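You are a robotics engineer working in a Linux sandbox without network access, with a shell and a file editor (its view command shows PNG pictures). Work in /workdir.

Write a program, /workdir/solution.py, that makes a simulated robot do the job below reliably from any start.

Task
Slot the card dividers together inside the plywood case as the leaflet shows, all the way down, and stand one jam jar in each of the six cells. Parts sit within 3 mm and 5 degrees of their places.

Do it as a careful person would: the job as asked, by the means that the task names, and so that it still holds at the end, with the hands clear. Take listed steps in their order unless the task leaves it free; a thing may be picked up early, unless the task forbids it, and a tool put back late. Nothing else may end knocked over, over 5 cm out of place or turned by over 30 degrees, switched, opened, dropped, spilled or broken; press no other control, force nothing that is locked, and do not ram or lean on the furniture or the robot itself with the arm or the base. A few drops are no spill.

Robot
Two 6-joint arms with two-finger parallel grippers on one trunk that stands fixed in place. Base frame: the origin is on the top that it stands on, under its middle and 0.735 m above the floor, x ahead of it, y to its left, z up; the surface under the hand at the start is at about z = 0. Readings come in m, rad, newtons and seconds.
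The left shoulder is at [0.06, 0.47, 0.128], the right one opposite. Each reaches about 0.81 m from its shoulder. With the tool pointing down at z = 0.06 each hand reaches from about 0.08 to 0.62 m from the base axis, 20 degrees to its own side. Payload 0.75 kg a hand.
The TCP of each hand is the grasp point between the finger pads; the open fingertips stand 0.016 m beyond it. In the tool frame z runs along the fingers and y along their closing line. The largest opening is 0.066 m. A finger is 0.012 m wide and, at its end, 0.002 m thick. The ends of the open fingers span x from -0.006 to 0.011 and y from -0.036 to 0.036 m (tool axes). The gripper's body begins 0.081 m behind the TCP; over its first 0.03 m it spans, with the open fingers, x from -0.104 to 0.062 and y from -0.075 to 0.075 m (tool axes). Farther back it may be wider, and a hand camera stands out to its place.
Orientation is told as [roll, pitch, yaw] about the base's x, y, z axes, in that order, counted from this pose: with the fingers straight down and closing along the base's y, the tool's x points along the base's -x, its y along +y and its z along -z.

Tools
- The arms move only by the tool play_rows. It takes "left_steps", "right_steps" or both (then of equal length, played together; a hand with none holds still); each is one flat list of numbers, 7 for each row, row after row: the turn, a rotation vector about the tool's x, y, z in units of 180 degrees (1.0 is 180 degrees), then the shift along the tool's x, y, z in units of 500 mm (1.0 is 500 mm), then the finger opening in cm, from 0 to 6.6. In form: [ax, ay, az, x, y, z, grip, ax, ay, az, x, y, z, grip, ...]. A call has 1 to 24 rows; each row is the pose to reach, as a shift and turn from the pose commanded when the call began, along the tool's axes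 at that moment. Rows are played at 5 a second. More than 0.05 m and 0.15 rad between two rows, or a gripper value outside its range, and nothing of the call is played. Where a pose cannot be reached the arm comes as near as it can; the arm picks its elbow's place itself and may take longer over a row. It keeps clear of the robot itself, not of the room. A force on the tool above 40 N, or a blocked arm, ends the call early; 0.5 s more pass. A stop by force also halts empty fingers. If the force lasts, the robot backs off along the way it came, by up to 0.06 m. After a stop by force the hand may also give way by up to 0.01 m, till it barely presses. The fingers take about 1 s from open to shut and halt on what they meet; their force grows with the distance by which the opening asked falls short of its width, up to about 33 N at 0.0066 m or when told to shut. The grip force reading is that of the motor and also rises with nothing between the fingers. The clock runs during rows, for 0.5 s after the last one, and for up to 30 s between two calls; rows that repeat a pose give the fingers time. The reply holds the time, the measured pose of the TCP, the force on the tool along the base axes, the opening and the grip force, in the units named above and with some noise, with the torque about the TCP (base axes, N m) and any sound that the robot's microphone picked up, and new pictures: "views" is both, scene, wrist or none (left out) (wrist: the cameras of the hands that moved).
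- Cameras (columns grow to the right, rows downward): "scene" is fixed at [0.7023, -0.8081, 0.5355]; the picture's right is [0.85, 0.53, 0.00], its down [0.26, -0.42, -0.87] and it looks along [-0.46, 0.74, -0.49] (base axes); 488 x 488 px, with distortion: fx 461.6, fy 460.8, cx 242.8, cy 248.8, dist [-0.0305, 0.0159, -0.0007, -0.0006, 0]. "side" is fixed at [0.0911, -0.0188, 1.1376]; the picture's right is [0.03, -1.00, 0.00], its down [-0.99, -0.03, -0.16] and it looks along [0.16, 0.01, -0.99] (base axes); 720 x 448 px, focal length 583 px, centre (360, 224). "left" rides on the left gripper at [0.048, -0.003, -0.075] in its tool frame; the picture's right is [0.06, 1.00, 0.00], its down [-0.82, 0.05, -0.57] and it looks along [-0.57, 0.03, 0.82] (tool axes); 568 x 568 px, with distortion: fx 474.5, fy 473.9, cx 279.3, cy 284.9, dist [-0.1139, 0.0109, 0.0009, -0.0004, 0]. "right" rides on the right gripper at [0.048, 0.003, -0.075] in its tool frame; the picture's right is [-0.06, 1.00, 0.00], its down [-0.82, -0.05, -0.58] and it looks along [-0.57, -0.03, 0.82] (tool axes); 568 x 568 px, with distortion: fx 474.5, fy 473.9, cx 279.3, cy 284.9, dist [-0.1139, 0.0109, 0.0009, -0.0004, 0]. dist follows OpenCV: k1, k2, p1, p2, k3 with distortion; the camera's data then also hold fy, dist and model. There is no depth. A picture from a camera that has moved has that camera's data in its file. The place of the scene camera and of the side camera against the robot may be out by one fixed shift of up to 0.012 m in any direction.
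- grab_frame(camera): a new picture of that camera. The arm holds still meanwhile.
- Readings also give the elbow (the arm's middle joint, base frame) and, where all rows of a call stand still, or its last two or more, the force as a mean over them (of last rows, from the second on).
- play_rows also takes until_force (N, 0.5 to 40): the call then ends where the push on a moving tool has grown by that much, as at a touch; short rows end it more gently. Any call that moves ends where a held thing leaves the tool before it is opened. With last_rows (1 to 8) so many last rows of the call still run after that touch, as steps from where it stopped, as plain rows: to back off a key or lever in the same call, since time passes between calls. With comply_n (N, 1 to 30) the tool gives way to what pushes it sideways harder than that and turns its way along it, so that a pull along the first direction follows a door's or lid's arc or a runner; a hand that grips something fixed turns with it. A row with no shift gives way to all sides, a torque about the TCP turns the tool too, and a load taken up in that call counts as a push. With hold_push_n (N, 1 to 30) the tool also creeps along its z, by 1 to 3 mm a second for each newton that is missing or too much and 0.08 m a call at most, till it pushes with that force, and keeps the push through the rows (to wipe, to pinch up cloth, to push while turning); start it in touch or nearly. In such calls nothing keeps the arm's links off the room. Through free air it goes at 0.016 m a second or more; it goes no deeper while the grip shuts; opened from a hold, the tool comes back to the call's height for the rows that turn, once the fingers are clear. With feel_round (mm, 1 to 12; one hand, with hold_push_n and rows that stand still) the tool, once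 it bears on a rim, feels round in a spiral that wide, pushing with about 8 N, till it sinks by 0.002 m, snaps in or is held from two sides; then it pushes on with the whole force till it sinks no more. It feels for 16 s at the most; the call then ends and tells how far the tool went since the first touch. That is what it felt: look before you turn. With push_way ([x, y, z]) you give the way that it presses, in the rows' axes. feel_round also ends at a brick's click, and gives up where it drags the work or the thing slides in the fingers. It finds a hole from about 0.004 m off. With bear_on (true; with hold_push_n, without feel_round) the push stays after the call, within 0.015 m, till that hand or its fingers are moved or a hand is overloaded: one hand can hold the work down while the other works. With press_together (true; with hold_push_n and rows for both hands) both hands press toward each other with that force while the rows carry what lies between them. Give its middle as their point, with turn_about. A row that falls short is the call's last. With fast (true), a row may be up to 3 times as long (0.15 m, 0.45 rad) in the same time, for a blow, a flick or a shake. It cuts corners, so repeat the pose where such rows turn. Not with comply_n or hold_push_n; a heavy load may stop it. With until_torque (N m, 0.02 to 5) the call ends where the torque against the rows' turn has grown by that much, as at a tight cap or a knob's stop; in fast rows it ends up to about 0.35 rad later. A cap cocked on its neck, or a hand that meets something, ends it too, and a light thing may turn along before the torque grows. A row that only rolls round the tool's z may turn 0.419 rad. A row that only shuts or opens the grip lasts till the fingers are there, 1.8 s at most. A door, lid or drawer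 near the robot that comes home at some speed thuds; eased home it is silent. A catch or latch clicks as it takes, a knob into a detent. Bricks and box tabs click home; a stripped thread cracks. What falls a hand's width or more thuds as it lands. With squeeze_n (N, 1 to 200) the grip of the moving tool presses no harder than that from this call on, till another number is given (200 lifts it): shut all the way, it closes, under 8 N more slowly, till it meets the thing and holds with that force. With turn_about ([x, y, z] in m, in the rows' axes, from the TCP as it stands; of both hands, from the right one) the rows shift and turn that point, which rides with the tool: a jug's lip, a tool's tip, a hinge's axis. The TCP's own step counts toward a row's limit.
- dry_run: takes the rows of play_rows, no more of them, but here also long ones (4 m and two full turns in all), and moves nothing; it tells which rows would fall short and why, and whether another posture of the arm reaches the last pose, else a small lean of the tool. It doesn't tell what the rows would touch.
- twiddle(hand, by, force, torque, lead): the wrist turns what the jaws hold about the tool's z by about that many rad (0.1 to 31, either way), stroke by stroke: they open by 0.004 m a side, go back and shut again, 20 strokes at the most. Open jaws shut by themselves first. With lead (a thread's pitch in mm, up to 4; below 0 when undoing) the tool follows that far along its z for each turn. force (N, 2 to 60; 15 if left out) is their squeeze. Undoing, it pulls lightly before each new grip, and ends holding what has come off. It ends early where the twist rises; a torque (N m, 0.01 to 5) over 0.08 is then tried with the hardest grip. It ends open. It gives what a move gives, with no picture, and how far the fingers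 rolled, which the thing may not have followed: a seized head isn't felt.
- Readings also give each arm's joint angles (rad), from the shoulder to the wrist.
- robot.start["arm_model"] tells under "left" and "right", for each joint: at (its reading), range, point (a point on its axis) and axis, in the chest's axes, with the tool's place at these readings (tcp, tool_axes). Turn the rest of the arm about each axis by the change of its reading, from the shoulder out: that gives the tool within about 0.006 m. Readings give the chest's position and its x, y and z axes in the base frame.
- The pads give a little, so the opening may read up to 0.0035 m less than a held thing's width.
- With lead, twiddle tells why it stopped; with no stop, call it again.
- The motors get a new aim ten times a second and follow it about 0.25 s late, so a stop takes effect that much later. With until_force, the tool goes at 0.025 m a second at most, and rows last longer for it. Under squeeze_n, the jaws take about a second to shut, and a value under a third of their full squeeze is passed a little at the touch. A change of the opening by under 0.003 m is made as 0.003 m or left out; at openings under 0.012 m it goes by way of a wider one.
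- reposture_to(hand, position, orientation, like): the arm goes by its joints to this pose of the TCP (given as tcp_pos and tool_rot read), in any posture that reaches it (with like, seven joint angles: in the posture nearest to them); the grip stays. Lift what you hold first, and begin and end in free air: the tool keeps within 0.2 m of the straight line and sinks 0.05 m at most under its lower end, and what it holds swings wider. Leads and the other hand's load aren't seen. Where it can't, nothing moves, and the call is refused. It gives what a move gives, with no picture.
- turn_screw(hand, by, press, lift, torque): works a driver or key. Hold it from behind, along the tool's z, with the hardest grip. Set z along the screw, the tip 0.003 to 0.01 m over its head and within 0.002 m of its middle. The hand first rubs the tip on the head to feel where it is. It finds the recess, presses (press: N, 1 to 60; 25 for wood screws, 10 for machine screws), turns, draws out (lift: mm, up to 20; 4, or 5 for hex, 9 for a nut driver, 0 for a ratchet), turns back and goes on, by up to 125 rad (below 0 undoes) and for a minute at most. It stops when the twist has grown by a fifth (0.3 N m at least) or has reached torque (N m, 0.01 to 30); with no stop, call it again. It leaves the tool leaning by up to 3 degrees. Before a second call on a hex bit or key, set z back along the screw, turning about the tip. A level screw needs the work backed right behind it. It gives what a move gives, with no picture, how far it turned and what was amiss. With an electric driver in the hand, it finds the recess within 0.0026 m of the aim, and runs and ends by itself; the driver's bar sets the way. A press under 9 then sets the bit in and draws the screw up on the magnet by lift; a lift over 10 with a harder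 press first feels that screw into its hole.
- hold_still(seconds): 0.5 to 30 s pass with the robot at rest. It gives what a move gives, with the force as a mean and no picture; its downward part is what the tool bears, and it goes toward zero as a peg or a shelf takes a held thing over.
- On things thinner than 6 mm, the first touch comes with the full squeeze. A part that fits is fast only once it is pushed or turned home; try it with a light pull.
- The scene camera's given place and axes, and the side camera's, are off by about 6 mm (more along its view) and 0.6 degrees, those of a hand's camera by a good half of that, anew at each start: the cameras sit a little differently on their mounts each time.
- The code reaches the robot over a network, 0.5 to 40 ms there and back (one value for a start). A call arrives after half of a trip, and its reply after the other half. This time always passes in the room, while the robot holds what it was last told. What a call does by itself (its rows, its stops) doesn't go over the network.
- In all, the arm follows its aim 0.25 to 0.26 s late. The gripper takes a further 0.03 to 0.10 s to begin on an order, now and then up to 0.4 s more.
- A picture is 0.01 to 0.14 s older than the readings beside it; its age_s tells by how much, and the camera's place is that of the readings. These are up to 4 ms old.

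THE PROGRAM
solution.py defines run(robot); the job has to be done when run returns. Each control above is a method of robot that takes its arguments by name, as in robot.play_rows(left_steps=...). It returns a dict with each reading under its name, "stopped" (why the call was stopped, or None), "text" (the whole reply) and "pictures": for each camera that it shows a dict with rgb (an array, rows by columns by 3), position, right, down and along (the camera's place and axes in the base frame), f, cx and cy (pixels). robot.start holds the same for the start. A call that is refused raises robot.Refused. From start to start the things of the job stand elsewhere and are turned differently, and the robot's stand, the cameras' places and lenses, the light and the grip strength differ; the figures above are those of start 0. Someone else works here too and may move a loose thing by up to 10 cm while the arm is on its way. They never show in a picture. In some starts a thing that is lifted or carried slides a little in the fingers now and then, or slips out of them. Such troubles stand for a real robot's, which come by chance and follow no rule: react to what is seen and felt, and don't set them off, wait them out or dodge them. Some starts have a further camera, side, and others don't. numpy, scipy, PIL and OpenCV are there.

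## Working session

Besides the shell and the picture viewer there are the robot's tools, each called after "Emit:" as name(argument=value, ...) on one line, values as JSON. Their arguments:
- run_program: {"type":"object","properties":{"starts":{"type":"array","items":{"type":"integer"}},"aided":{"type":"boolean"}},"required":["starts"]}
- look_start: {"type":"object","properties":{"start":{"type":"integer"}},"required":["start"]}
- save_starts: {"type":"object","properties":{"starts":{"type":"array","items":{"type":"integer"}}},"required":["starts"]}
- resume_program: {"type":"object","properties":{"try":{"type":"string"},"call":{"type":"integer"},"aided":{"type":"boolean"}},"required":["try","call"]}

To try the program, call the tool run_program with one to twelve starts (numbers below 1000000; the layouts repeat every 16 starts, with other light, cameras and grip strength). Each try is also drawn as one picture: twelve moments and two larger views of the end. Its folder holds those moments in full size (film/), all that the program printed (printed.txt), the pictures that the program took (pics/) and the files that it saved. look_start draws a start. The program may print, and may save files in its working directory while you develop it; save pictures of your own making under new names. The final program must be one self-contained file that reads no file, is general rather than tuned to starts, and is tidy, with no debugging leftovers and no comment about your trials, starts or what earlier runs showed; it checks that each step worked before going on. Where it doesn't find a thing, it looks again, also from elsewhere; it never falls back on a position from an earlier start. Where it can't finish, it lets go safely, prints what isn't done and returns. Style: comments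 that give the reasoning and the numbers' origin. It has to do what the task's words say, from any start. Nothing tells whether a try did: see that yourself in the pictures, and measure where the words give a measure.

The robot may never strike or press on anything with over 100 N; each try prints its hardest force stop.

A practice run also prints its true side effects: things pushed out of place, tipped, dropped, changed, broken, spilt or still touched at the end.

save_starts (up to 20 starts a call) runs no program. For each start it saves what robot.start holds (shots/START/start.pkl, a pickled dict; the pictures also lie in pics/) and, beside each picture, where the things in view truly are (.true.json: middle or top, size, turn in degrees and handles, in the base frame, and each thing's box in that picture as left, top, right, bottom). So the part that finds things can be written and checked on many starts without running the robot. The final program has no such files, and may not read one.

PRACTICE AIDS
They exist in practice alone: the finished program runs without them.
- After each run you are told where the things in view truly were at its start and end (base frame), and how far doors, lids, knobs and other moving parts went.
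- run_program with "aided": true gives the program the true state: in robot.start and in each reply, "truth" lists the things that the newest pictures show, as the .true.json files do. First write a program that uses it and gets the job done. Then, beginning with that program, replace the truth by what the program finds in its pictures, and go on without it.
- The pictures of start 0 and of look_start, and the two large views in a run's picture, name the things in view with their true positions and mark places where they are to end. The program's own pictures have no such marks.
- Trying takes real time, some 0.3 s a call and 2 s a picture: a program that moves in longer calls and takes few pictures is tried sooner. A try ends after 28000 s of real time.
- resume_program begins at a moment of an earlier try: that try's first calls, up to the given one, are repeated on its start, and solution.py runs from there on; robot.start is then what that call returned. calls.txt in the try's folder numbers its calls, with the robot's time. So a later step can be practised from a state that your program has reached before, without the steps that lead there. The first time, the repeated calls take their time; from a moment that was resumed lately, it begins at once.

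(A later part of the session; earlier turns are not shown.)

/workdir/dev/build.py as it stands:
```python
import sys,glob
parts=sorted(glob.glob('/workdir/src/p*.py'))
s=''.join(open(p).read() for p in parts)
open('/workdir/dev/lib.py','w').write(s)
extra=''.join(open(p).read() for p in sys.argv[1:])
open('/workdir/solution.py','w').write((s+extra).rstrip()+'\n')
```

```bash
cd /workdir; cat src/p8_job.py
```

```text
# ---------------------------------------------------------------- the job

def held_doubt(grip, slide):
    """The pads set a part's place across the fingers; in the plane between them it may slide and turn."""
    return doubt((slide, 0.0004, slide), (0.01, 12 * slide, 0.006), grip)


class Job:
    def __init__(self, robot):
        room = self.room = Room(robot)
        self.eyes, self.planner, belief = Eyes(room), Planner(room), room.belief
        self.belief = belief
        self.case = Thing(belief, "case", case_shape(), 50)
        self.racks = [Thing(belief, "narrow rack", rack_shape(0.055, 3), 40),
                      Thing(belief, "wide rack", rack_shape(0.05, 4), 40)]
        # The guides' lead-ins end 70 mm above a long divider's seat; two crossing slots take hold
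        # of each other between 33 and 27 mm above it; a jar is stood on the floor.
        long, cross = card_shape(0.114, 4, BROWN, True), card_shape(0.082, 3, WHITE, False)
        self.longs = [Part(belief, "long divider", long, GUIDE_TOP - PLY, 0.036) for _ in range(3)]
        self.crosses = [Part(belief, "cross divider", cross, 0.034, 0.024) for _ in range(4)]
        self.jars = [Part(belief, "jar", JAR, CARD_H, 0.0) for _ in range(6)]
        self.parts = self.longs + self.crosses + self.jars
        room.things += [self.case] + self.racks + self.parts
        for rack, cards in zip(self.racks, (self.longs, self.crosses)):
            for i, card in enumerate(cards):
                groove = upright(0, (i - (len(cards) - 1) / 2) * RACK_PITCH, z=RACK_FLOOR)
                card.put(rack, groove, doubt((0.001, 0.0004, 0.0002), (0.01, 0.002, 0.003)))
                card.landmark = True

    # -- finding things

    def overviews(self, first, by):
        """Pictures from high up over all of the table in reach, then again from other sides."""
        spots = [(0.33, 0.03), (0.33, -0.03), (0.3, 0.25), (0.33, 0.45), (0.38, -0.3), (0.16, -0.18), (0.13, 0.15),
                 (0.5, -0.15), (0.48, 0.12), (0.4, -0.48), (0.42, 0.6), (0.02, -0.2), (0.02, 0.2)]
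        turns = (0, 0.9, -0.9)
        for aside, (x, y) in [*itertools.product(turns, first), *itertools.product(turns, spots)]:
            arm = by or (self.room.left if y > 0 else self.room.right)
            arm = arm.other if arm.load else arm
            yaw = np.arctan2(y - arm.shoulder[1], x - arm.shoulder[0]) + aside
            for distance, lean in itertools.product((0.45, 0.38), np.arange(-0.2, 0.6, 0.1)):
                goal = self.eyes.gaze(arm, np.array([x, y, 0.07]), distance, yaw, lean)
                if arm.spare(goal) > 0.01 and self.room.can_go(arm, goal):
                    arm.grip = OPEN
                    self.room.go(arm, goal)
                    yield self.eyes.shoot(arm)[0], (x, y)
                    break

    def find(self, things, first=(), by=None):
        """Looks round till all the things are found, beginning with some spots."""
        missing = list(things)
        for view, middle in self.overviews(first, by):
            for name in dict.fromkeys(thing.name for thing in missing):    # things of one name are alike
                for thing in [thing for thing in missing if thing.name == name]:
                    if not self.eyes.search(view, thing, middle, 0.24):
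                        break
                    missing.remove(thing)
            if not missing:
                return
        raise Trouble(f"a {missing[0].name} is nowhere to be seen")

    def spot(self, view, thing, tries=3):
        """Tracks a thing that stands on the table, or looks for it round where it was."""
        seen = self.eyes.track(view, thing, tries)
        return self.eyes.search(view, thing, thing.pose()[:2, 3], 0.12) if seen is False else seen

    def calibrate(self, arm, count, misses):
        """Pictures of the case from all round tell the joints' offsets and the camera's seat.
        After two misses it starts afresh from afar, where the whole case is in view."""
        good = 0
        for _ in range(30):
            if misses == 2:
                good = misses = 0
                arm.forget()
                self.find([self.case], [self.case.pose()[:2, 3]], arm)
            self.eyes.take_stand(arm, [self.case], anew=True)
            seen = self.spot(self.eyes.shoot(arm)[0], self.case, 12)
            good, misses = (good + 1, 0) if seen else (good, misses + 1)
            if good == count:
                return
        raise Trouble(f"the {arm.side} hand's camera can't make out the case")

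    def survey(self):
        self.find([self.case])
        # The leaflet leans back from just behind the case, at 57 degrees; that space is left alone.
        corners = carry(self.case.pose(), self.case.shape.skin)
        wedge = [(x, y, z) for x, z in ((0, 0), (0.17, 0.28), (0.4, 0.28), (0.4, 0)) for y in (-0.35, 0.35)]
        self.room.keep_out[1:] = [(Shape().hull(np.array(wedge), spacing=1).finish(),
                                   upright(corners[:, 0].max() + 0.02, corners[:, 1].mean()))]
        # The first fits start from far off and may be partly wrong, so they only give a start for the next.
        for arm in self.room.arms:
            self.calibrate(arm, 2, misses=2)
            arm.forget()
        self.belief.loosen(self.case, on_table(0.01, 0.02))
        for arm in self.room.arms[::-1]:
            self.calibrate(arm, 7, misses=0)
        self.find([thing for thing in self.racks + self.jars if not thing.known()])
        return True

    # -- taking

    def take(self, arm, part, grip):
        """Looks twice on the way down, grips, and lifts."""
        def at(height):
            return raised(part.pose(), height) @ grip

        def back(height):    # along the fingers, so that the part stays in view
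            return at(0) @ pose(p=height / at(0)[2, 2] * Z)

        base = part.holder or part
        planned, part.source, arm.grip = part.pose(), (part.holder, part.local), OPEN
        self.room.go(arm, back(APPROACH))
        self.belief.loosen(base, on_table(0.002, 0.01, base.pose()))
        for last in (False, True):
            view = self.eyes.shoot(arm)[0]
            if not self.spot(view, base):
                self.find([base], [base.pose()[:2, 3]])
                raise Trouble(f"the {base.name} wasn't seen where it had been")
            if part is not base and not part.landmark:
                self.eyes.track(view, part)
            if np.abs(part.offsets(planned)).max() > 0.012:
                raise Trouble(f"the {base.name} stands elsewhere")
            arm.grip = part.openings[0] if last else OPEN
            arm.line(at(0.027) if last else back(0.04))
        self.close_on(arm, part, grip)
        start, low = arm.pose(), carry(part.pose(), part.shape.skin)[:, 2].min()
        arm.line(raised(start, 0.025), 0.006, False)
        arm.line(raised(start, max(CARRY - low, 0.03)), 0.015, base is not self.case)

    def close_on(self, arm, part, grip):
        arrived = arm.sink(lambda height: raised(part.pose(), height) @ grip, 0, 0.007) < 0.004
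        if arrived:
            arm.set_grip(0.0)
        if not (arrived and arm.holds(part)):
            arm.set_grip(part.openings[0])
            if part.holder is None:
                self.lose(part)
            raise Trouble(f"the fingers missed the {part.name}" if arrived else "the fingers met something")
        slid = unstep(inv(arm.pose()) @ part.pose() @ grip) * (1, 0, 1, 0, 1, 0)
        part.put(arm, step(slid) @ inv(grip), held_doubt(grip, 0.002))
        arm.load, part.seat, part.done = part, None, False

    def see_in_hand(self, view, arm):
        """Whether a picture tells how the hand holds its part, which may have slid or tipped. The hand's
        own camera sees a lid from close by, but a divider only edge on: that takes the other's."""
        part, telling = arm.load, (view.arm is arm) == arm.load.round
        seen = self.eyes.track(view, part)
        if telling and seen is False:
            slides = [arm.pose() @ step((dx, 0, dz, 0, tilt, 0)) @ part.local for dx, dz, tilt in
                      itertools.product((0, -0.01, 0.01), (0, 0.008), (0, -0.07, 0.07, -0.15, 0.15, -0.25, 0.25))]
            seen = self.eyes.hunt(view, part, arm, slides, held_doubt(inv(part.local), 0.003))
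        return telling and bool(seen)

    def see_load(self, arm, base, clear_of):
        """The free hand looks till the held part's place against the base is known to 0.6 mm."""
        part, eyes = arm.load, self.eyes
        seen = {part: False, self.case: base is not self.case}
        self.belief.loosen(part, held_doubt(inv(part.local), 0.002))
        self.belief.loosen(self.case, on_table(0.002, 0.01))
        for attempt in range(6):
            focus = part.sway(base)[[0, 1, 3, 4]]
            eyes.take_stand(arm.other, [part, self.case][:1 + (base is self.case)], focus, clear_of, attempt > 0)
            far, near = eyes.shoot(arm.other, arm)
            if base is self.case and self.spot(far, self.case):
                seen[self.case] = True
                eyes.track(near, self.case, 1)
            seen[part] |= self.see_in_hand(far, arm) | self.see_in_hand(near, arm)
            spread = np.sqrt(np.diag(self.belief.spread(part.sway(base)[[0, 1, 3, 4]])).max())
            if all(seen.values()) and (spread < 0.0006 or attempt > 1 or base is not self.case):
                return
        if not seen[self.case]:
            self.find([self.case], [self.case.pose()[:2, 3]])
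        raise Trouble(f"the held {part.name} and the case weren't both made out")

    def glance(self, arm):
        """Both cameras look from where they are. An end that catches tips a divider in the fingers
        with less force than the arm can feel, so only a picture tells."""
        part, before = arm.load, arm.load.local
        self.belief.loosen(part, held_doubt(inv(part.local), 0.001))
        self.belief.loosen(self.case, on_table(0.0007, 0.004))
        for view in self.eyes.shoot(arm.other, arm):
            self.eyes.track(view, self.case, 1)
            self.see_in_hand(view, arm)
        if np.abs(part.offsets(arm.pose() @ before)).max() > 0.004:
            raise Trouble(f"the {part.name} has moved in the fingers")

    # -- passing a part to the other hand

    def hand_over(self, giver, seat):
        card, taker = giver.load, giver.other
        spot, grip = self.planner.meeting(giver, seat)
        self.room.go(giver, spot @ inv(card.local))
        self.see_load(giver, taker, ())
        if np.abs(card.offsets(spot)).max() > 0.005:
            giver.line(spot @ inv(card.local))
        self.room.go(taker, raised(card.pose(), APPROACH) @ grip)
        self.eyes.track(self.eyes.shoot(taker)[0], card)
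        taker.line(raised(card.pose(), 0.04) @ grip)
        taker.grip = card.openings[0]
        self.close_on(taker, card, grip)
        giver.load = None
        giver.set_grip(card.openings[1])
        giver.line(raised(giver.pose(), APPROACH))
        self.room.park(giver)

    def set_down(self, arm, spot):
        part = arm.load

        def at(height):
            return raised(spot, height) @ inv(part.local)

        self.room.go(arm, at(CARRY))
        # It may have slid down in the fingers by a centimetre or so, and touch that much sooner.
        if arm.sink(at, 0.016, 0.015) > 0.022 or arm.sink(at, -0.003, 0.004) > 0.015:
            raise Trouble(f"the {part.name} met something above the table")
        self.let_go(arm, None, spot, on_table(0.004, 0.05, spot))

    # -- putting in

    def let_go(self, arm, holder, local, root):
        part = arm.load
        if arm.borne:    # takes the pressure off first
            arm.line(arm.pose(), free=False)
        arm.load = None
        part.put(holder, local, root)
        arm.set_grip(part.openings[1])
        arm.line(raised(arm.pose(), 0.025), 0.008)
        arm.line(raised(arm.pose(), CARRY + TIP + 0.02 - arm.pose()[2, 3]), 0.015)

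    def insert(self, arm, seat, turned, rise):
        """Lowers the held part till it is rise above its seat, and lets go."""
        part, case, rim = arm.load, self.case, RIM - PLY
        # A long divider has 1 mm to spare at each end. That nearer to the grip is to take any touch.
        aim = seat @ turned @ pose(p=(not part.round) * inv(part.local)[0, 3] / 100 * X)

        def at(height):
            return raised(case.pose() @ aim, height) @ inv(part.local)

        self.room.go(arm, at(CARRY - PLY))
        planned = at(0)
        self.see_load(arm, case, arm.parts(arm.joints_for(at(rise))))
        if np.abs(at(0) - planned)[:3, 3].max() > 0.012:
            raise Trouble(f"the case or the held {part.name} has moved")
        arm.line(at(CARRY - PLY - 0.004))
        # Long strides where nothing is in the way, short ones past the rim and into the lead-ins.
        for edge in [part.entry] if part.round else [rim, part.entry]:
            if arm.height(at) > edge + 0.02:
                self.lower(arm, at, edge + 0.012, 0.008)
            if edge == rim or part.round:
                self.lower(arm, at, edge + 0.006, 0.004)
                self.glance(arm)
            self.lower(arm, at, max(edge - 0.012, rise), 0.004)
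            if not part.round:
                self.glance(arm)
        if part.round:
            self.stand_jar(arm, at, seat)
        elif arm.height(at) > rise + 0.002:
            self.lower(arm, at, rise or -0.003, 0.007)
        part.seat, part.puts = seat, part.puts + 1
        self.let_go(arm, case, seat, part.seated)

    def lower(self, arm, at, bottom, stride):
        """Down to a height. A divider that stops where it is guided already may stop there."""
        part = arm.load
        enough = max(bottom + 0.004, 0.005, 0.4 * part.drop)
        for attempt in range(4):
            free = part.round or arm.height(at) > part.entry + 0.004
            if arm.sink(at, bottom, stride, free) < enough or not arm.borne and arm.height(at) < enough + 0.003:
                return
            self.glance(arm)
            if arm.borne:
                self.wiggle(arm, at, 0.002 + 0.0007 * attempt)
        if arm.height(at) > max(enough, part.drop):
            raise Trouble(f"the {part.name} stuck {arm.height(at) * 1000:.0f} mm above its seat")

    def wiggle(self, arm, at, width):
        """Rubbing round in a small circle under a light push takes the friction off the lead-ins."""
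        middle = at(arm.height(at) - 0.004)
        ring = [pose(p=width * turn(k * np.pi / 3 * Z) @ X) @ middle for k in range(13)]
        arm.follow([arm.joints_for(T) for T in ring + [middle]], False)

    def stand_jar(self, arm, at, seat):
        """Nothing in a cell centres a jar. Friction leaves the hand about 0.6 mm aside each way,
        and differently at each descent: so it goes down again from 24 mm till it comes out well."""
        self.lower(arm, at, 0.016, 0.008)
        self.glance(arm)
        for attempt in range(5):
            if attempt:
                arm.line(at(0.024))
            self.lower(arm, at, -0.001, 0.004)
            off = arm.load.offsets(self.case.pose() @ seat)[0]
            if norm(off[:2]) < 0.0011 + 0.0002 * attempt and (off[2] < 0.003 or arm.borne):
                return

    # -- checking

    def inspect(self, arm, part):
        """Measures a part against its seat, and from further sides if it seems to be off."""
        eyes, case, seen = self.eyes, self.case, 0
        part.put(case, part.seat, part.seated)
        self.belief.loosen(case, on_table(0.002, 0.01))
        for attempt in range(7):
            eyes.take_stand(arm, [part, case], part.sway(case), anew=attempt > 0)
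            view = eyes.shoot(arm)[0]
            if not self.spot(view, case):
                continue
            # Each end may have stayed up: a little at first, later as far as on the rim.
            spot, span = case.pose() @ part.seat, norm(np.diff(part.ends, axis=0))
            heights = np.arange(0, 0.1 if attempt else 0.025, 0.012)
            spots = [spot @ step((0, 0, (a + b) / 2, 0, np.arcsin((a - b) / span), 0))
                     for a, b in itertools.product(heights, heights) if a == b or not part.round]
            seen += bool(seen and eyes.track(view, part) or eyes.hunt(view, part, case, spots, part.seated))
            if seen == 3 or seen and part.misfit(case.pose() @ part.seat) < (0.85 if seen == 1 else 1):
                break
        if not seen:
            self.lose(part)
            raise Trouble(f"the {part.name} isn't seen in its place")
        return part.misfit(case.pose() @ part.seat)

    def press(self, card):
        arm, low = self.planner.pressing(card, self.case.pose() @ card.seat)
        arm.grip = 0.0
        self.room.go(arm, raised(low, APPROACH))
        arm.sink(lambda height: raised(low, height), -0.005, 0.005)
        arm.line(raised(arm.pose(), 0.025), 0.008, False)
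        arm.line(raised(low, APPROACH), 0.015)

    def settle(self, part):
        """Whether a part sits as it should, if need be after a press on a divider that stayed up."""
        spot = self.case.pose() @ part.seat
        arm = min(self.room.arms, key=lambda arm: norm((arm.pose() - spot)[:2, 3]))
        for presses in range(3):
            part.done = self.inspect(arm, part) < (1.5 if presses else 1)
            if part.done:
                part.landmark = part in self.crosses    # white edges show well; brown on wood misleads
                return True
            offsets = np.abs(part.offsets(self.case.pose() @ part.seat))
            if part.round or presses == 2 or offsets[:, 2].max() > part.entry - 0.006 or offsets[:, :2].max() > 0.005:
                return False
            self.press(part)

    # -- the whole

    def lose(self, part):
        part.last, part.seat, part.done = part.pose()[:2, 3], None, False
        part.put(None, None, np.zeros((6, 6)))

    def dropped(self, part, seat):
        """A part that slips out over its seat, or over where it came from, is first looked for in there."""
        for holder, local in (self.case, seat), part.source:
            if holder is not None and local is not None and norm((holder.pose() @ local - part.pose())[:2, 3]) < 0.03:
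                part.put(holder, local, part.seated)
                part.seat = seat if local is seat else None
                return
        self.lose(part)

    def recover(self, seat):
        """Lifts the hands straight out of whatever they are in, and sees what they still hold."""
        for arm in self.room.arms:
            if arm.load and not arm.holds(arm.load):
                part, arm.load = arm.load, None
                self.dropped(part, seat)
            low = min(carry(T, shape.skin)[:, 2].min() for shape, T in self.room.body(arm)[:-2])
            if low < CARRY - 0.004:
                arm.line(raised(arm.pose(), CARRY - low), 0.008, False)

    def advance(self, seat, parts):
        """Takes the next step toward having one of the parts in a seat; True once one sits there."""
        arm = next((arm for arm in self.room.arms if arm.load), None)
        if arm is None:
            there = [part for part in parts if part.seat is seat]
            if there and self.settle(there[0]):
                return True
            for part in parts:
                if not part.known():
                    self.find([part], [part.last])
            choice = there or [part for part in parts if part.seat is None]
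            part, arm, grip = self.planner.choose(choice, self.case.pose() @ seat)
            self.take(arm, part, grip)
        part, spot = arm.load, self.case.pose() @ seat
        cost, turned, rise = self.planner.access(arm, part, spot, inv(part.local), True)
        if cost < np.inf:
            self.insert(arm, seat, turned, rise)
        elif part.round:
            self.set_down(arm, self.planner.stopover(arm, spot))
        else:
            self.hand_over(arm, spot)
        return False

    def withdraw(self):
        """Leaves whatever a hand still holds on the table, and takes both hands away."""
        for arm in self.room.arms:
            if arm.load:
                self.set_down(arm, self.planner.stopover(arm, None))
        for arm in self.room.arms:
            arm.grip = OPEN
            self.room.park(arm)
        return True

    def persist(self, action, seat=None, troubled=False):
        """Repeats an action till it is done, but gives up when the same trouble keeps coming."""
        troubles = []
        for _ in range(30):
            try:
                if troubled:
                    self.recover(seat)
                troubled = False
                if action():
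                    return
            except Trouble as trouble:
                troubles.append(str(trouble))
                if troubles.count(str(trouble)) == 6:
                    raise
                print(f"Trying again: {trouble}.")
                troubled = True
        raise Trouble("a part would not go into its place")

    def work(self):
        self.persist(self.survey)
        stages = ((self.longs, [upright(0, y * PITCH, 0, PLY) for y in (0, -1, 1)]),
                  (self.crosses, [upright(x * PITCH, 0, np.pi / 2, PLY) for x in (-0.5, 0.5, -1.5, 1.5)]),
                  (self.jars, [upright(x * PITCH, y * PITCH, 0, PLY) for x in (-1, 0, 1) for y in (-0.5, 0.5)]))
        for parts, seats in stages:
            if parts is self.jars:    # the far cells first, while no jar is in the leaning hand's way
                middle = np.mean([jar.pose()[:3, 3] for jar in parts], 0)
                near = min(self.room.arms, key=lambda arm: norm(arm.shoulder - middle)).shoulder
                seats.sort(key=lambda seat: -norm((self.case.pose() @ seat)[:3, 3] - near))
            for seat in seats + seats:    # the second round checks that none was disturbed by the next
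                self.persist(functools.partial(self.advance, seat, parts), seat)


def run(robot):
    job = Job(robot)
    for action in job.work, functools.partial(job.persist, job.withdraw, troubled=True):
        try:
            action()
        except (Trouble, np.linalg.LinAlgError) as trouble:
            print(f"Giving up: {trouble}.")
    left = [part.name for part in job.parts if not part.done]
    print(f"Not seen in place: {', '.join(left)}." if left else "All dividers and jars were seen in their places.")
```

```bash
cd /workdir; python3 dev/build.py dev/dbg.py dev/e6.py; python3 -c "import ast;ast.parse(open('solution.py').read())"; tail -5 solution.py
```

```text
            except Trouble as t:
                print('FAILED', t); job.persist(job.withdraw, troubled=True)
    except Exception:
        log(traceback.format_exc()); print(traceback.format_exc()[-300:])
    end_job()
```

Emit:
run_program(starts=[0,3,8,9,27,39], aided=true)

```text
start 0: the program ran to its end; ended at 716 s after 397 calls; force stops 0; side effects: none; picture: runs/012_start0/film.png
truly, at the start (base frame, m): plywood jar case middle [0.387, -0.048, 0.05], turned -105.0 degrees; long divider middle [0.235, 0.231, 0.041], turned -2.0 degrees; long divider middle [0.233, 0.195, 0.041], turned -2.0 degrees; long divider middle [0.232, 0.159, 0.041], turned -2.0 degrees; cross divider middle [0.265, 0.425, 0.041], turned -3.0 degrees; cross divider middle [0.263, 0.389, 0.041], turned -3.0 degrees; cross divider middle [0.261, 0.353, 0.041], turned -3.0 degrees; cross divider middle [0.259, 0.317, 0.041], turned -3.0 degrees; plum jam jar middle [0.097, -0.261, 0.044], turned 48.0 degrees; plum jam jar middle [0.222, -0.291, 0.044], turned -157.0 degrees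; plum jam jar middle [0.178, -0.004, 0.044], turned 110.0 degrees; plum jam jar middle [0.353, -0.319, 0.044], turned -42.0 degrees; plum jam jar middle [0.546, -0.278, 0.044], turned 41.0 degrees; plum jam jar middle [0.432, -0.455, 0.044], turned 107.0 degrees; narrow divider stand middle [0.233, 0.195, 0.012], turned -92.0 degrees; leaflet middle [0.636, 0.061, 0.133], turned -89.0 degrees
truly, at the end (base frame, m): plywood jar case middle [0.387, -0.048, 0.05], turned -105.0 degrees; long divider middle [0.235, 0.231, 0.041], turned -2.0 degrees; long divider middle [0.233, 0.195, 0.041], turned -2.0 degrees; long divider middle [0.232, 0.159, 0.041], turned -2.0 degrees; cross divider middle [0.265, 0.425, 0.041], turned -3.0 degrees; cross divider middle [0.263, 0.389, 0.041], turned -3.0 degrees; cross divider middle [0.261, 0.353, 0.041], turned -3.0 degrees; cross divider middle [0.259, 0.317, 0.041], turned -3.0 degrees; plum jam jar middle [0.237, -0.368, 0.044], turned -76.0 degrees; plum jam jar middle [0.125, -0.076, 0.044], turned -8.0 degrees; plum jam jar middle [0.178, -0.004, 0.044], turned 110.0 degrees; plum jam jar middle [0.338, -0.393, 0.027], turned 20.0 degrees; plum jam jar middle [0.546, -0.278, 0.044], turned 41.0 degrees; plum jam jar middle [0.434, -0.367, 0.027], turned 6.0 degrees; wide divider stand middle [0.262, 0.371, 0.012], turned -93.0 degrees; narrow divider stand middle [0.233, 0.195, 0.012], turned -92.0 degrees
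LIES jar#11 [392.6 -390.7 27.0] [464.1 -885.8 -0.0] @174 t324 r268
Trying again: the jar wasn't seen where it had been.
Trying again: the jar wasn't seen where it had been.
Trying again: the jar wasn't seen where it had been.
Trying again: the jar wasn't seen where it had been.
Trying again: the jar wasn't seen where it had been.
FAILED the jar wasn't seen where it had been
LIES jar#12 [211.6 -192.2 27.0] [-766.4 642.3 -0.0] @266 t475 r399
SET right jar#12  [127.5 -77.3] +10/-0.69/32 @280 t502 r427
LIES jar#13 [172.9 -284.0 27.0] [964.0 -265.8 -0.0] @320 t577 r490
SET right jar#13  [238.9 -366.9] +11/-0.69/31 @335 t602 r512
LIES jar#14 [436.4 -366.6 27.0] [-97.2 995.3 -0.0] @395 t705 r600
Trying again: no hand can bring a jar to its place.
Trying again: no hand can bring a jar to its place.
Trying again: no hand can bring a jar to its place.
Trying again: no hand can bring a jar to its place.
Trying again: no hand can bring a jar to its place.
FAILED no hand can bring a jar to its place
END @397 t716 r613 pictures 79 cpu 61

start 3: the program ran to its end; ended at 808 s after 426 calls; force stops 0; side effects: none; picture: runs/012_start3/film.png
truly, at the start (base frame, m): plywood jar case middle [0.232, 0.098, 0.05], turned 12.0 degrees; long divider middle [0.299, 0.347, 0.041], turned -27.0 degrees; long divider middle [0.283, 0.315, 0.041], turned -27.0 degrees; long divider middle [0.267, 0.283, 0.041], turned -27.0 degrees; cross divider middle [0.306, 0.586, 0.041], turned 5.0 degrees; cross divider middle [0.309, 0.551, 0.041], turned 5.0 degrees; cross divider middle [0.312, 0.515, 0.041], turned 5.0 degrees; cross divider middle [0.315, 0.479, 0.041], turned 5.0 degrees; plum jam jar middle [0.167, -0.09, 0.044], turned -28.0 degrees; plum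 jam jar middle [0.105, -0.234, 0.044], turned -156.0 degrees; plum jam jar middle [0.37, -0.329, 0.044], turned 176.0 degrees; plum jam jar middle [0.284, -0.193, 0.044], turned 158.0 degrees; plum jam jar middle [0.429, 0.142, 0.044], turned -103.0 degrees; plum jam jar middle [0.356, -0.086, 0.044], turned -129.0 degrees; narrow divider stand middle [0.283, 0.315, 0.012], turned -117.0 degrees; masking tape roll middle [0.7, -0.42, 0.012], turned -65.0 degrees
truly, at the end (base frame, m): plywood jar case middle [0.232, 0.098, 0.05], turned 12.0 degrees; long divider middle [0.299, 0.347, 0.041], turned -27.0 degrees; long divider middle [0.283, 0.315, 0.041], turned -27.0 degrees; long divider middle [0.267, 0.283, 0.041], turned -27.0 degrees; cross divider middle [0.306, 0.586, 0.041], turned 5.0 degrees; cross divider middle [0.309, 0.551, 0.041], turned 5.0 degrees; cross divider middle [0.312, 0.515, 0.041], turned 5.0 degrees; cross divider middle [0.315, 0.479, 0.041], turned 5.0 degrees; plum jam jar middle [0.152, -0.075, 0.044], turned 41.0 degrees; plum jam jar middle [0.105, -0.234, 0.044], turned -156.0 degrees; plum jam jar middle [0.205, -0.311, 0.044], turned 112.0 degrees; plum jam jar middle [0.314, -0.061, 0.044], turned -2.0 degrees; plum jam jar middle [0.429, 0.142, 0.044], turned -103.0 degrees; plum jam jar middle [0.233, -0.445, 0.044], turned 97.0 degrees; wide divider stand middle [0.311, 0.533, 0.012], turned -85.0 degrees; narrow divider stand middle [0.283, 0.315, 0.012], turned -117.0 degrees
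LIES jar#11 [420.0 -139.6 27.0] [743.1 -669.1 0.0] @124 t236 r187
SET right jar#11  [237.0 -445.7] +10/-0.70/32 @139 t262 r208
LIES jar#12 [248.3 -124.4 27.0] [924.3 -381.6 -0.0] @178 t337 r279
Trying again: the jar wasn't seen where it had been.
Trying again: the jar wasn't seen where it had been.
SET right jar#12 lying [74.0 -129.2] +16/+1.54/44 @212 t394 r340
SET right jar#12  [152.3 -76.5] +9/-0.70/32 @248 t472 r412
LIES jar#13 [326.9 -227.3 27.0] [777.4 -629.0 0.0] @307 t582 r503
SET right jar#13 lying [232.3 -214.5] +14/-1.12/38 @322 t608 r534
SET right jar#13  [314.3 -60.3] +11/-0.70/32 @354 t672 r595
LIES jar#14 [395.9 -406.0 27.0] [298.7 -954.3 -0.0] @393 t745 r665
SET right jar#14  [207.4 -311.0] +11/-0.70/32 @408 t773 r692
END @426 t808 r730 pictures 59 cpu 67

start 8: the program ran to its end; ended at 951 s after 507 calls; force stops 0; side effects: none; picture: runs/012_start8/film.png
truly, at the start (base frame, m): plywood jar case middle [0.285, 0.114, 0.05], turned 169.0 degrees; long divider middle [0.266, 0.368, 0.041], turned -5.0 degrees; long divider middle [0.263, 0.333, 0.041], turned -5.0 degrees; long divider middle [0.26, 0.297, 0.041], turned -5.0 degrees; cross divider middle [0.386, 0.554, 0.041], turned -11.0 degrees; cross divider middle [0.379, 0.519, 0.041], turned -11.0 degrees; cross divider middle [0.372, 0.483, 0.041], turned -11.0 degrees; cross divider middle [0.365, 0.448, 0.041], turned -11.0 degrees; plum jam jar middle [0.329, -0.059, 0.044], turned -75.0 degrees; plum jam jar middle [0.395, -0.29, 0.044], turned -94.0 degrees; plum jam jar middle [0.145, -0.191, 0.044], turned -87.0 degrees; plum jam jar middle [0.431, -0.058, 0.044], turned 144.0 degrees; plum jam jar middle [0.156, -0.113, 0.044], turned 95.0 degrees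; plum jam jar middle [0.264, -0.159, 0.044], turned -143.0 degrees; narrow divider stand middle [0.263, 0.333, 0.012], turned -95.0 degrees; wide divider stand middle [0.376, 0.501, 0.012], turned -101.0 degrees
truly, at the end (base frame, m): plywood jar case middle [0.285, 0.114, 0.05], turned 169.0 degrees; long divider middle [0.266, 0.368, 0.041], turned -5.0 degrees; long divider middle [0.263, 0.333, 0.041], turned -5.0 degrees; long divider middle [0.26, 0.297, 0.041], turned -5.0 degrees; cross divider middle [0.386, 0.554, 0.041], turned -11.0 degrees; cross divider middle [0.379, 0.519, 0.041], turned -11.0 degrees; cross divider middle [0.372, 0.483, 0.041], turned -11.0 degrees; cross divider middle [0.365, 0.448, 0.041], turned -11.0 degrees; plum jam jar middle [0.323, -0.061, 0.044], turned -69.0 degrees; plum jam jar middle [0.25, -0.127, 0.044], turned -77.0 degrees; plum jam jar middle [0.145, -0.191, 0.044], turned -87.0 degrees; plum jam jar middle [0.377, -0.035, 0.046], turned 147.0 degrees; plum jam jar middle [0.207, -0.043, 0.044], turned -72.0 degrees; plum jam jar middle [0.429, -0.422, 0.044], turned 107.0 degrees; wide divider stand middle [0.376, 0.501, 0.012], turned -101.0 degrees; narrow divider stand middle [0.263, 0.333, 0.012], turned -95.0 degrees
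Trying again: the right arm stopped: stopped in row 9 (right hand): the held thing left the tool; the commanded pose is now the measured one.
Trying again: the jar wasn't seen where it had been.
Trying again: the jar wasn't seen where it had been.
Trying again: the jar wasn't seen where it had been.
Trying again: the jar wasn't seen where it had been.
Trying again: the jar wasn't seen where it had been.
FAILED the jar wasn't seen where it had been
LIES jar#12 [76.0 -93.8 27.0] [-971.6 236.8 -0.0] @292 t551 r460
SET right jar#12 lying [405.9 -409.1] +16/-1.55/44 @307 t578 r494
SET right jar#12  [211.7 -50.8] +10/-0.70/31 @342 t647 r557
LIES jar#13 [286.1 -168.1 27.0] [901.9 -431.9 0.0] @422 t790 r688
SET right jar#13  [428.2 -430.5] +12/-0.69/31 @437 t817 r716
LIES jar#14 [346.8 -230.3 27.0] [-575.2 818.0 -0.0] @474 t888 r779
SET right jar#14  [253.9 -135.0] +11/-0.70/33 @489 t916 r805
END @507 t951 r839 pictures 94 cpu 89

start 9: the program ran to its end; ended at 760 s after 398 calls; force stops 0; side effects: none; picture: runs/012_start9/film.png
truly, at the start (base frame, m): plywood jar case middle [0.258, -0.036, 0.05], turned 10.0 degrees; long divider middle [0.319, 0.222, 0.041], turned -26.0 degrees; long divider middle [0.304, 0.19, 0.041], turned -26.0 degrees; long divider middle [0.288, 0.157, 0.041], turned -26.0 degrees; cross divider middle [0.374, 0.44, 0.041], turned 24.0 degrees; cross divider middle [0.388, 0.407, 0.041], turned 24.0 degrees; cross divider middle [0.402, 0.374, 0.041], turned 24.0 degrees; cross divider middle [0.417, 0.341, 0.041], turned 24.0 degrees; plum jam jar middle [0.251, -0.221, 0.044], turned -71.0 degrees; plum jam jar middle [0.428, -0.41, 0.044], turned 80.0 degrees; plum jam jar middle [0.367, -0.268, 0.044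], turned 27.0 degrees; plum jam jar middle [0.177, -0.339, 0.044], turned -152.0 degrees; plum jam jar middle [0.472, -0.08, 0.044], turned 177.0 degrees; plum jam jar middle [0.316, -0.374, 0.044], turned 134.0 degrees; narrow divider stand middle [0.304, 0.19, 0.012], turned -116.0 degrees; wide divider stand middle [0.395, 0.391, 0.012], turned -66.0 degrees
truly, at the end (base frame, m): plywood jar case middle [0.258, -0.036, 0.05], turned 10.0 degrees; long divider middle [0.319, 0.222, 0.041], turned -26.0 degrees; long divider middle [0.304, 0.19, 0.041], turned -26.0 degrees; long divider middle [0.288, 0.157, 0.041], turned -26.0 degrees; cross divider middle [0.374, 0.44, 0.041], turned 24.0 degrees; cross divider middle [0.388, 0.407, 0.041], turned 24.0 degrees; cross divider middle [0.402, 0.374, 0.041], turned 24.0 degrees; cross divider middle [0.417, 0.341, 0.041], turned 24.0 degrees; plum jam jar middle [0.327, -0.298, 0.026], turned -134.0 degrees; plum jam jar middle [0.038, -0.281, 0.044], turned -121.0 degrees; plum jam jar middle [0.37, -0.265, 0.044], turned 30.0 degrees; plum jam jar middle [0.142, -0.32, 0.044], turned 22.0 degrees; plum jam jar middle [0.472, -0.08, 0.044], turned 177.0 degrees; plum jam jar middle [0.248, -0.348, 0.027], turned 4.0 degrees; wide divider stand middle [0.395, 0.391, 0.012], turned -66.0 degrees; narrow divider stand middle [0.304, 0.19, 0.012], turned -116.0 degrees
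LIES jar#11 [327.9 -303.5 26.9] [764.3 -644.9 0.0] @150 t276 r222
Trying again: no hand can bring a jar to its place.
Trying again: no hand can bring a jar to its place.
Trying again: no hand can bring a jar to its place.
Trying again: no hand can bring a jar to its place.
Trying again: no hand can bring a jar to its place.
FAILED no hand can bring a jar to its place
LIES jar#12 [414.2 -338.2 27.0] [-358.8 933.4 0.0] @173 t327 r273
SET right jar#12 lying [40.2 -212.0] +16/+1.54/43 @188 t353 r304
SET right jar#12  [42.9 -283.7] +11/-0.70/31 @222 t421 r364
LIES jar#13 [250.9 -349.5 27.0] [-69.5 997.6 -0.0] @260 t490 r426
Trying again: no hand can bring a jar to its place.
Trying again: no hand can bring a jar to its place.
Trying again: no hand can bring a jar to its place.
Trying again: no hand can bring a jar to its place.
Trying again: no hand can bring a jar to its place.
FAILED no hand can bring a jar to its place
LIES jar#14 [113.2 -243.6 27.0] [-630.2 776.4 -0.0] @330 t630 r552
SET right jar#14 lying [377.4 -393.2] +16/-1.54/44 @345 t657 r581
SET right jar#14  [145.6 -320.9] +11/-0.70/31 @379 t725 r646
END @398 t760 r683 pictures 62 cpu 72

start 27: the program ran to its end; ended at 667 s after 347 calls; force stops 0; side effects: none; picture: runs/012_start27/film.png
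truly, at the start (base frame, m): plywood jar case middle [0.307, 0.048, 0.05], turned 173.0 degrees; long divider middle [0.321, 0.274, 0.041], turned -4.0 degrees; long divider middle [0.318, 0.238, 0.041], turned -4.0 degrees; long divider middle [0.315, 0.203, 0.041], turned -4.0 degrees; cross divider middle [0.397, 0.45, 0.041], turned 6.0 degrees; cross divider middle [0.401, 0.415, 0.041], turned 6.0 degrees; cross divider middle [0.405, 0.379, 0.041], turned 6.0 degrees; cross divider middle [0.409, 0.343, 0.041], turned 6.0 degrees; plum jam jar middle [0.187, -0.114, 0.044], turned -13.0 degrees; plum jam jar middle [0.369, -0.42, 0.044], turned -4.0 degrees; plum jam jar middle [0.256, -0.268, 0.044], turned -80.0 degrees; plum jam jar middle [0.414, -0.15, 0.044], turned 3.0 degrees; plum jam jar middle [0.4, -0.245, 0.044], turned 163.0 degrees; plum jam jar middle [0.242, -0.37, 0.044], turned 50.0 degrees; narrow divider stand middle [0.318, 0.238, 0.012], turned -94.0 degrees; leaflet middle [0.633, -0.027, 0.133], turned -95.0 degrees
truly, at the end (base frame, m): plywood jar case middle [0.307, 0.048, 0.05], turned 173.0 degrees; long divider middle [0.321, 0.274, 0.041], turned -4.0 degrees; long divider middle [0.318, 0.238, 0.041], turned -4.0 degrees; long divider middle [0.315, 0.203, 0.041], turned -4.0 degrees; cross divider middle [0.397, 0.45, 0.041], turned 6.0 degrees; cross divider middle [0.401, 0.415, 0.041], turned 6.0 degrees; cross divider middle [0.405, 0.379, 0.041], turned 6.0 degrees; cross divider middle [0.409, 0.343, 0.041], turned 6.0 degrees; plum jam jar middle [0.009, -0.228, 0.044], turned -33.0 degrees; plum jam jar middle [0.317, -0.407, 0.044], turned 85.0 degrees; plum jam jar middle [0.256, -0.268, 0.044], turned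 -80.0 degrees; plum jam jar middle [0.084, -0.11, 0.044], turned 93.0 degrees; plum jam jar middle [0.4, -0.245, 0.044], turned 163.0 degrees; plum jam jar middle [0.273, -0.451, 0.027], turned 21.0 degrees; wide divider stand middle [0.403, 0.397, 0.012], turned -84.0 degrees; narrow divider stand middle [0.318, 0.238, 0.012], turned -94.0 degrees
LIES jar#11 [467.6 -214.7 27.0] [641.9 -766.7 -0.0] @119 t226 r185
Trying again: the right arm stopped: stopped in row 8 (right hand): the held thing left the tool; the commanded pose is now the measured one.
SET right jar#11  [80.2 -111.0] +10/-0.69/32 @155 t289 r241
LIES jar#12 [264.1 -154.8 27.0] [887.1 -461.5 -0.0] @199 t374 r321
SET right jar#12  [6.3 -230.5] +13/-0.84/34 @213 t399 r342
LIES jar#13 [349.0 -334.5 27.0] [-220.7 975.4 -0.0] @255 t475 r406
SET right jar#13 lying [403.9 -412.3] +16/-1.40/42 @271 t505 r443
SET right jar#13  [315.7 -407.0] +11/-0.70/33 @304 t575 r507
LIES jar#14 [273.8 -451.3 27.0] [347.4 -937.7 -0.0] @344 t649 r569
Trying again: no hand can bring a jar to its place.
Trying again: no hand can bring a jar to its place.
Trying again: no hand can bring a jar to its place.
Trying again: no hand can bring a jar to its place.
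Trying again: no hand can bring a jar to its place.
FAILED no hand can bring a jar to its place
END @347 t667 r589 pictures 51 cpu 62

start 39: the program ran to its end; ended at 630 s after 308 calls; force stops 0; side effects: none; picture: runs/012_start39/film.png
truly, at the start (base frame, m): plywood jar case middle [0.327, 0.109, 0.05], turned -95.0 degrees; long divider middle [0.292, 0.371, 0.041], turned 11.0 degrees; long divider middle [0.299, 0.336, 0.041], turned 11.0 degrees; long divider middle [0.306, 0.3, 0.041], turned 11.0 degrees; cross divider middle [0.338, 0.561, 0.041], turned 28.0 degrees; cross divider middle [0.355, 0.529, 0.041], turned 28.0 degrees; cross divider middle [0.372, 0.497, 0.041], turned 28.0 degrees; cross divider middle [0.39, 0.466, 0.041], turned 28.0 degrees; plum jam jar middle [0.04, 0.097, 0.044], turned -55.0 degrees; plum jam jar middle [0.082, -0.226, 0.044], turned 44.0 degrees; plum jam jar middle [0.257, -0.08, 0.044], turned -43.0 degrees; plum jam jar middle [0.353, -0.102, 0.044], turned 78.0 degrees; plum jam jar middle [0.316, -0.218, 0.044], turned -32.0 degrees; plum jam jar middle [0.314, -0.327, 0.044], turned 154.0 degrees; leaflet middle [0.565, 0.013, 0.133], turned -88.0 degrees; narrow divider stand middle [0.299, 0.336, 0.012], turned -79.0 degrees
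truly, at the end (base frame, m): plywood jar case middle [0.326, 0.11, 0.05], turned -95.0 degrees; long divider middle [0.292, 0.371, 0.041], turned 11.0 degrees; long divider middle [0.299, 0.336, 0.041], turned 11.0 degrees; long divider middle [0.306, 0.3, 0.041], turned 11.0 degrees; cross divider middle [0.338, 0.561, 0.041], turned 28.0 degrees; cross divider middle [0.355, 0.529, 0.041], turned 28.0 degrees; cross divider middle [0.372, 0.497, 0.041], turned 28.0 degrees; cross divider middle [0.39, 0.466, 0.041], turned 28.0 degrees; plum jam jar middle [0.037, 0.092, 0.044], turned -52.0 degrees; plum jam jar middle [0.082, -0.226, 0.044], turned 44.0 degrees; plum jam jar middle [0.25, -0.08, 0.044], turned -39.0 degrees; plum jam jar middle [0.307, -0.061, 0.027], turned 41.0 degrees; plum jam jar middle [0.132, -0.056, 0.044], turned -89.0 degrees; plum jam jar middle [0.095, 0.176, 0.044], turned -22.0 degrees; wide divider stand middle [0.364, 0.513, 0.012], turned -62.0 degrees; narrow divider stand middle [0.299, 0.336, 0.012], turned -79.0 degrees
LIES jar#11 [310.2 -61.7 27.0] [-673.8 739.0 -0.0] @128 t235 r196
Trying again: no hand can bring a jar to its place.
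Trying again: no hand can bring a jar to its place.
Trying again: no hand can bring a jar to its place.
Trying again: no hand can bring a jar to its place.
Trying again: no hand can bring a jar to its place.
FAILED no hand can bring a jar to its place
LIES jar#12 [257.0 -159.4 27.0] [-718.1 695.9 -0.0] @151 t286 r242
Trying again: the jar wasn't seen where it had been.
SET right jar#12 lying [488.3 -364.9] +16/+1.54/42 @177 t328 r293
SET right jar#12  [81.3 126.1] +10/-0.70/31 @210 t396 r358
Trying again: the jar met something above the table.
SET right jar#12  [54.7 140.8] +10/-0.70/31 @218 t422 r386
Trying again: the jar met something above the table.
SET right jar#12  [45.8 127.4] +10/-0.70/31 @226 t444 r413
Trying again: the jar met something above the table.
SET right jar#12  [137.9 -54.9] +10/-0.70/31 @231 t458 r434
LIES jar#13 [332.1 333.0 27.0] [187.5 -982.3 -0.0] @251 t502 r474
Trying again: no hand can bring a jar to its place.
Trying again: no hand can bring a jar to its place.
Trying again: no hand can bring a jar to its place.
Trying again: no hand can bring a jar to its place.
Trying again: no hand can bring a jar to its place.
FAILED no hand can bring a jar to its place
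LIES jar#14 [354.3 -407.7 27.0] [416.1 -909.3 -0.0] @275 t557 r526
SET right jar#14  [97.7 172.9] +10/-0.70/33 @290 t584 r557
END @308 t630 r601 pictures 47 cpu 87
```

```bash
cd /workdir; grep -n "jar" runs/012_start39/log.txt | head -70
```

```text
24:  v22 l hunt jar#10: True n 21 q 0.88  (8) [260.4 -78.0 -0.0]
25:  v22 l hunt jar#11: False n 19 q 0.05  (8) 
26:  v22 l hunt jar#11: False - (8) 
29:  v23 r hunt jar#11: True n 38 q 0.85  (8) [356.9 -103.3 -0.0]
30:  v23 r hunt jar#12: True n 39 q 0.74  (8) [319.3 -219.0 -0.0]
31:  v23 r hunt jar#13: False n 23 q 0.27  (8) 
32:  v23 r hunt jar#13: False - (8) 
35:  v24 l hunt jar#13: False n 41 q 0.25  (8) 
36:  v24 l hunt jar#13: True n 19 q 0.73  (8) [324.0 376.1 27.0]
37:  v24 l hunt jar#14: False n 41 q 0.25  (8) 
38:  v24 l hunt jar#14: False n 27 q 0.50  (8) 
40:  v25 l hunt jar#14: False n 39 q 0.24  (8) 
41:  v25 l hunt jar#14: False n 25 q 0.43  (8) 
42:  v26 r hunt jar#14: True n 40 q 0.84  (8) [318.7 -328.3 -0.0]
43:  v26 r hunt jar#15: False n 15 q 0.11  (8) 
44:  v26 r hunt jar#15: False - (8) 
45:  v27 r hunt jar#15: True n 40 q 0.93  (5) [85.3 -226.0 0.0]
46:  v28 r track jar#11: True n 74 q 0.90 s 0 [0.3 0.3 -0.1 0.1 -0.0 -0.1]
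47:  v29 r track jar#11: True n 74 q 0.92 s 0 [-0.1 0.2 0.1 -0.2 -0.2 -0.0]
48:CLOSE right jar#11 +0/-0.00/73 @107 t196 r165
50:  v30 r hunt jar#11: False n 33 q 0.33  (8) 
51:  v30 r hunt jar#11: False - (8) 
52:  v31 r hunt jar#11: False n 23 q 0.31  (8) 
53:  v31 r hunt jar#11: False n 15 q 0.39  (8) 
54:  v32 r hunt jar#11: False n 30 q 0.24  (8) 
55:  v32 r hunt jar#11: True n 20 q 0.87  (8) [339.9 -94.2 27.0]
56:LIES jar#11 [310.2 -61.7 27.0] [-673.8 739.0 -0.0] @128 t235 r196
57:Trying again: no hand can bring a jar to its place.
58:Trying again: no hand can bring a jar to its place.
59:Trying again: no hand can bring a jar to its place.
60:Trying again: no hand can bring a jar to its place.
61:Trying again: no hand can bring a jar to its place.
62:FAILED no hand can bring a jar to its place
63:  v33 r track jar#12: True n 75 q 0.91 s 0 [0.8 -0.1 0.5 -0.0 -0.1 -0.0]
64:  v34 r track jar#12: True n 74 q 0.92 s 0 [-0.0 -0.0 -0.2 0.1 -0.1 -0.0]
65:CLOSE right jar#12 +0/-0.00/73 @138 t262 r223
68:  v35 r hunt jar#12: False n 38 q 0.34  (8) 
69:  v35 r hunt jar#12: True n 29 q 0.84  (8) [288.6 -190.0 27.0]
70:LIES jar#12 [257.0 -159.4 27.0] [-718.1 695.9 -0.0] @151 t286 r242
71:  v36 r track jar#12: True n 45 q 0.75 s 1 [0.1 1.6 -1.9 17.7 -0.0 0.1]
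72:  v37 r track jar#12: False n 88 q 0.49 s 0 [-0.3 0.2 -0.2 3.0 -0.2 0.1]
73:  v37 r hunt jar#12: False n 119 q 0.15 s 30072 [27.0 13.6 25.4 2207.4 -30.8 -2207.4] (6) 
74:  v37 r hunt jar#12: False n 51 q 0.31 s 7006 [-0.1 -23.5 31.9 -1544.6 0.0 0.0] (8) 
75:  v38 r hunt jar#12: False n 38 q 0.39 s 324579 [27.0 31.8 55.5 2207.5 -30.8 -2207.1] (8) 
76:  v38 r hunt jar#12: True n 29 q 0.88 s 1 [0.2 -2.8 1.8 -22.0 0.5 0.6] (8) [288.8 -191.8 26.9]
77:Trying again: the jar wasn't seen where it had been.
78:  v39 r track jar#12: True n 56 q 0.75 s 0 [-0.6 0.5 -1.1 5.6 0.2 0.1]
79:  v40 r track jar#12: True n 78 q 0.65 s 1 [0.5 -0.1 0.7 0.6 -0.1 0.0]
80:CLOSE right jar#12 +16/+1.54/44 @170 t315 r272
82:SET right jar#12 lying [488.3 -364.9] +16/+1.54/42 @177 t328 r293
83:  v41 r track jar#12: True n 87 q 0.73 s 3 [-1.7 -7.6 -0.5 38.1 -6.6 -0.9]
84:  v42 r track jar#12: True n 136 q 0.63 s 0 [-0.3 -0.7 0.2 -9.9 1.4 -0.1]
85:CLOSE right jar#12 +10/-0.70/32 @203 t383 r343
87:SET right jar#12  [81.3 126.1] +10/-0.70/31 @210 t396 r358
88:Trying again: the jar met something above the table.
89:SET right jar#12  [54.7 140.8] +10/-0.70/31 @218 t422 r386
90:Trying again: the jar met something above the table.
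91:SET right jar#12  [45.8 127.4] +10/-0.70/31 @226 t444 r413
92:Trying again: the jar met something above the table.
93:SET right jar#12  [137.9 -54.9] +10/-0.70/31 @231 t458 r434
94:LIES jar#13 [332.1 333.0 27.0] [187.5 -982.3 -0.0] @251 t502 r474
95:Trying again: no hand can bring a jar to its place.
96:Trying again: no hand can bring a jar to its place.
97:Trying again: no hand can bring a jar to its place.
98:Trying again: no hand can bring a jar to its place.
99:Trying again: no hand can bring a jar to its place.
100:FAILED no hand can bring a jar to its place
101:  v43 r track jar#14: True n 75 q 0.91 s 0 [0.3 0.5 0.5 -0.0 -0.0 -0.0]
102:  v44 r track jar#14: True n 74 q 0.92 s 0 [0.1 -0.2 0.0 0.2 0.1 -0.0]
103:CLOSE right jar#14 +0/-0.00/73 @262 t534 r505
```

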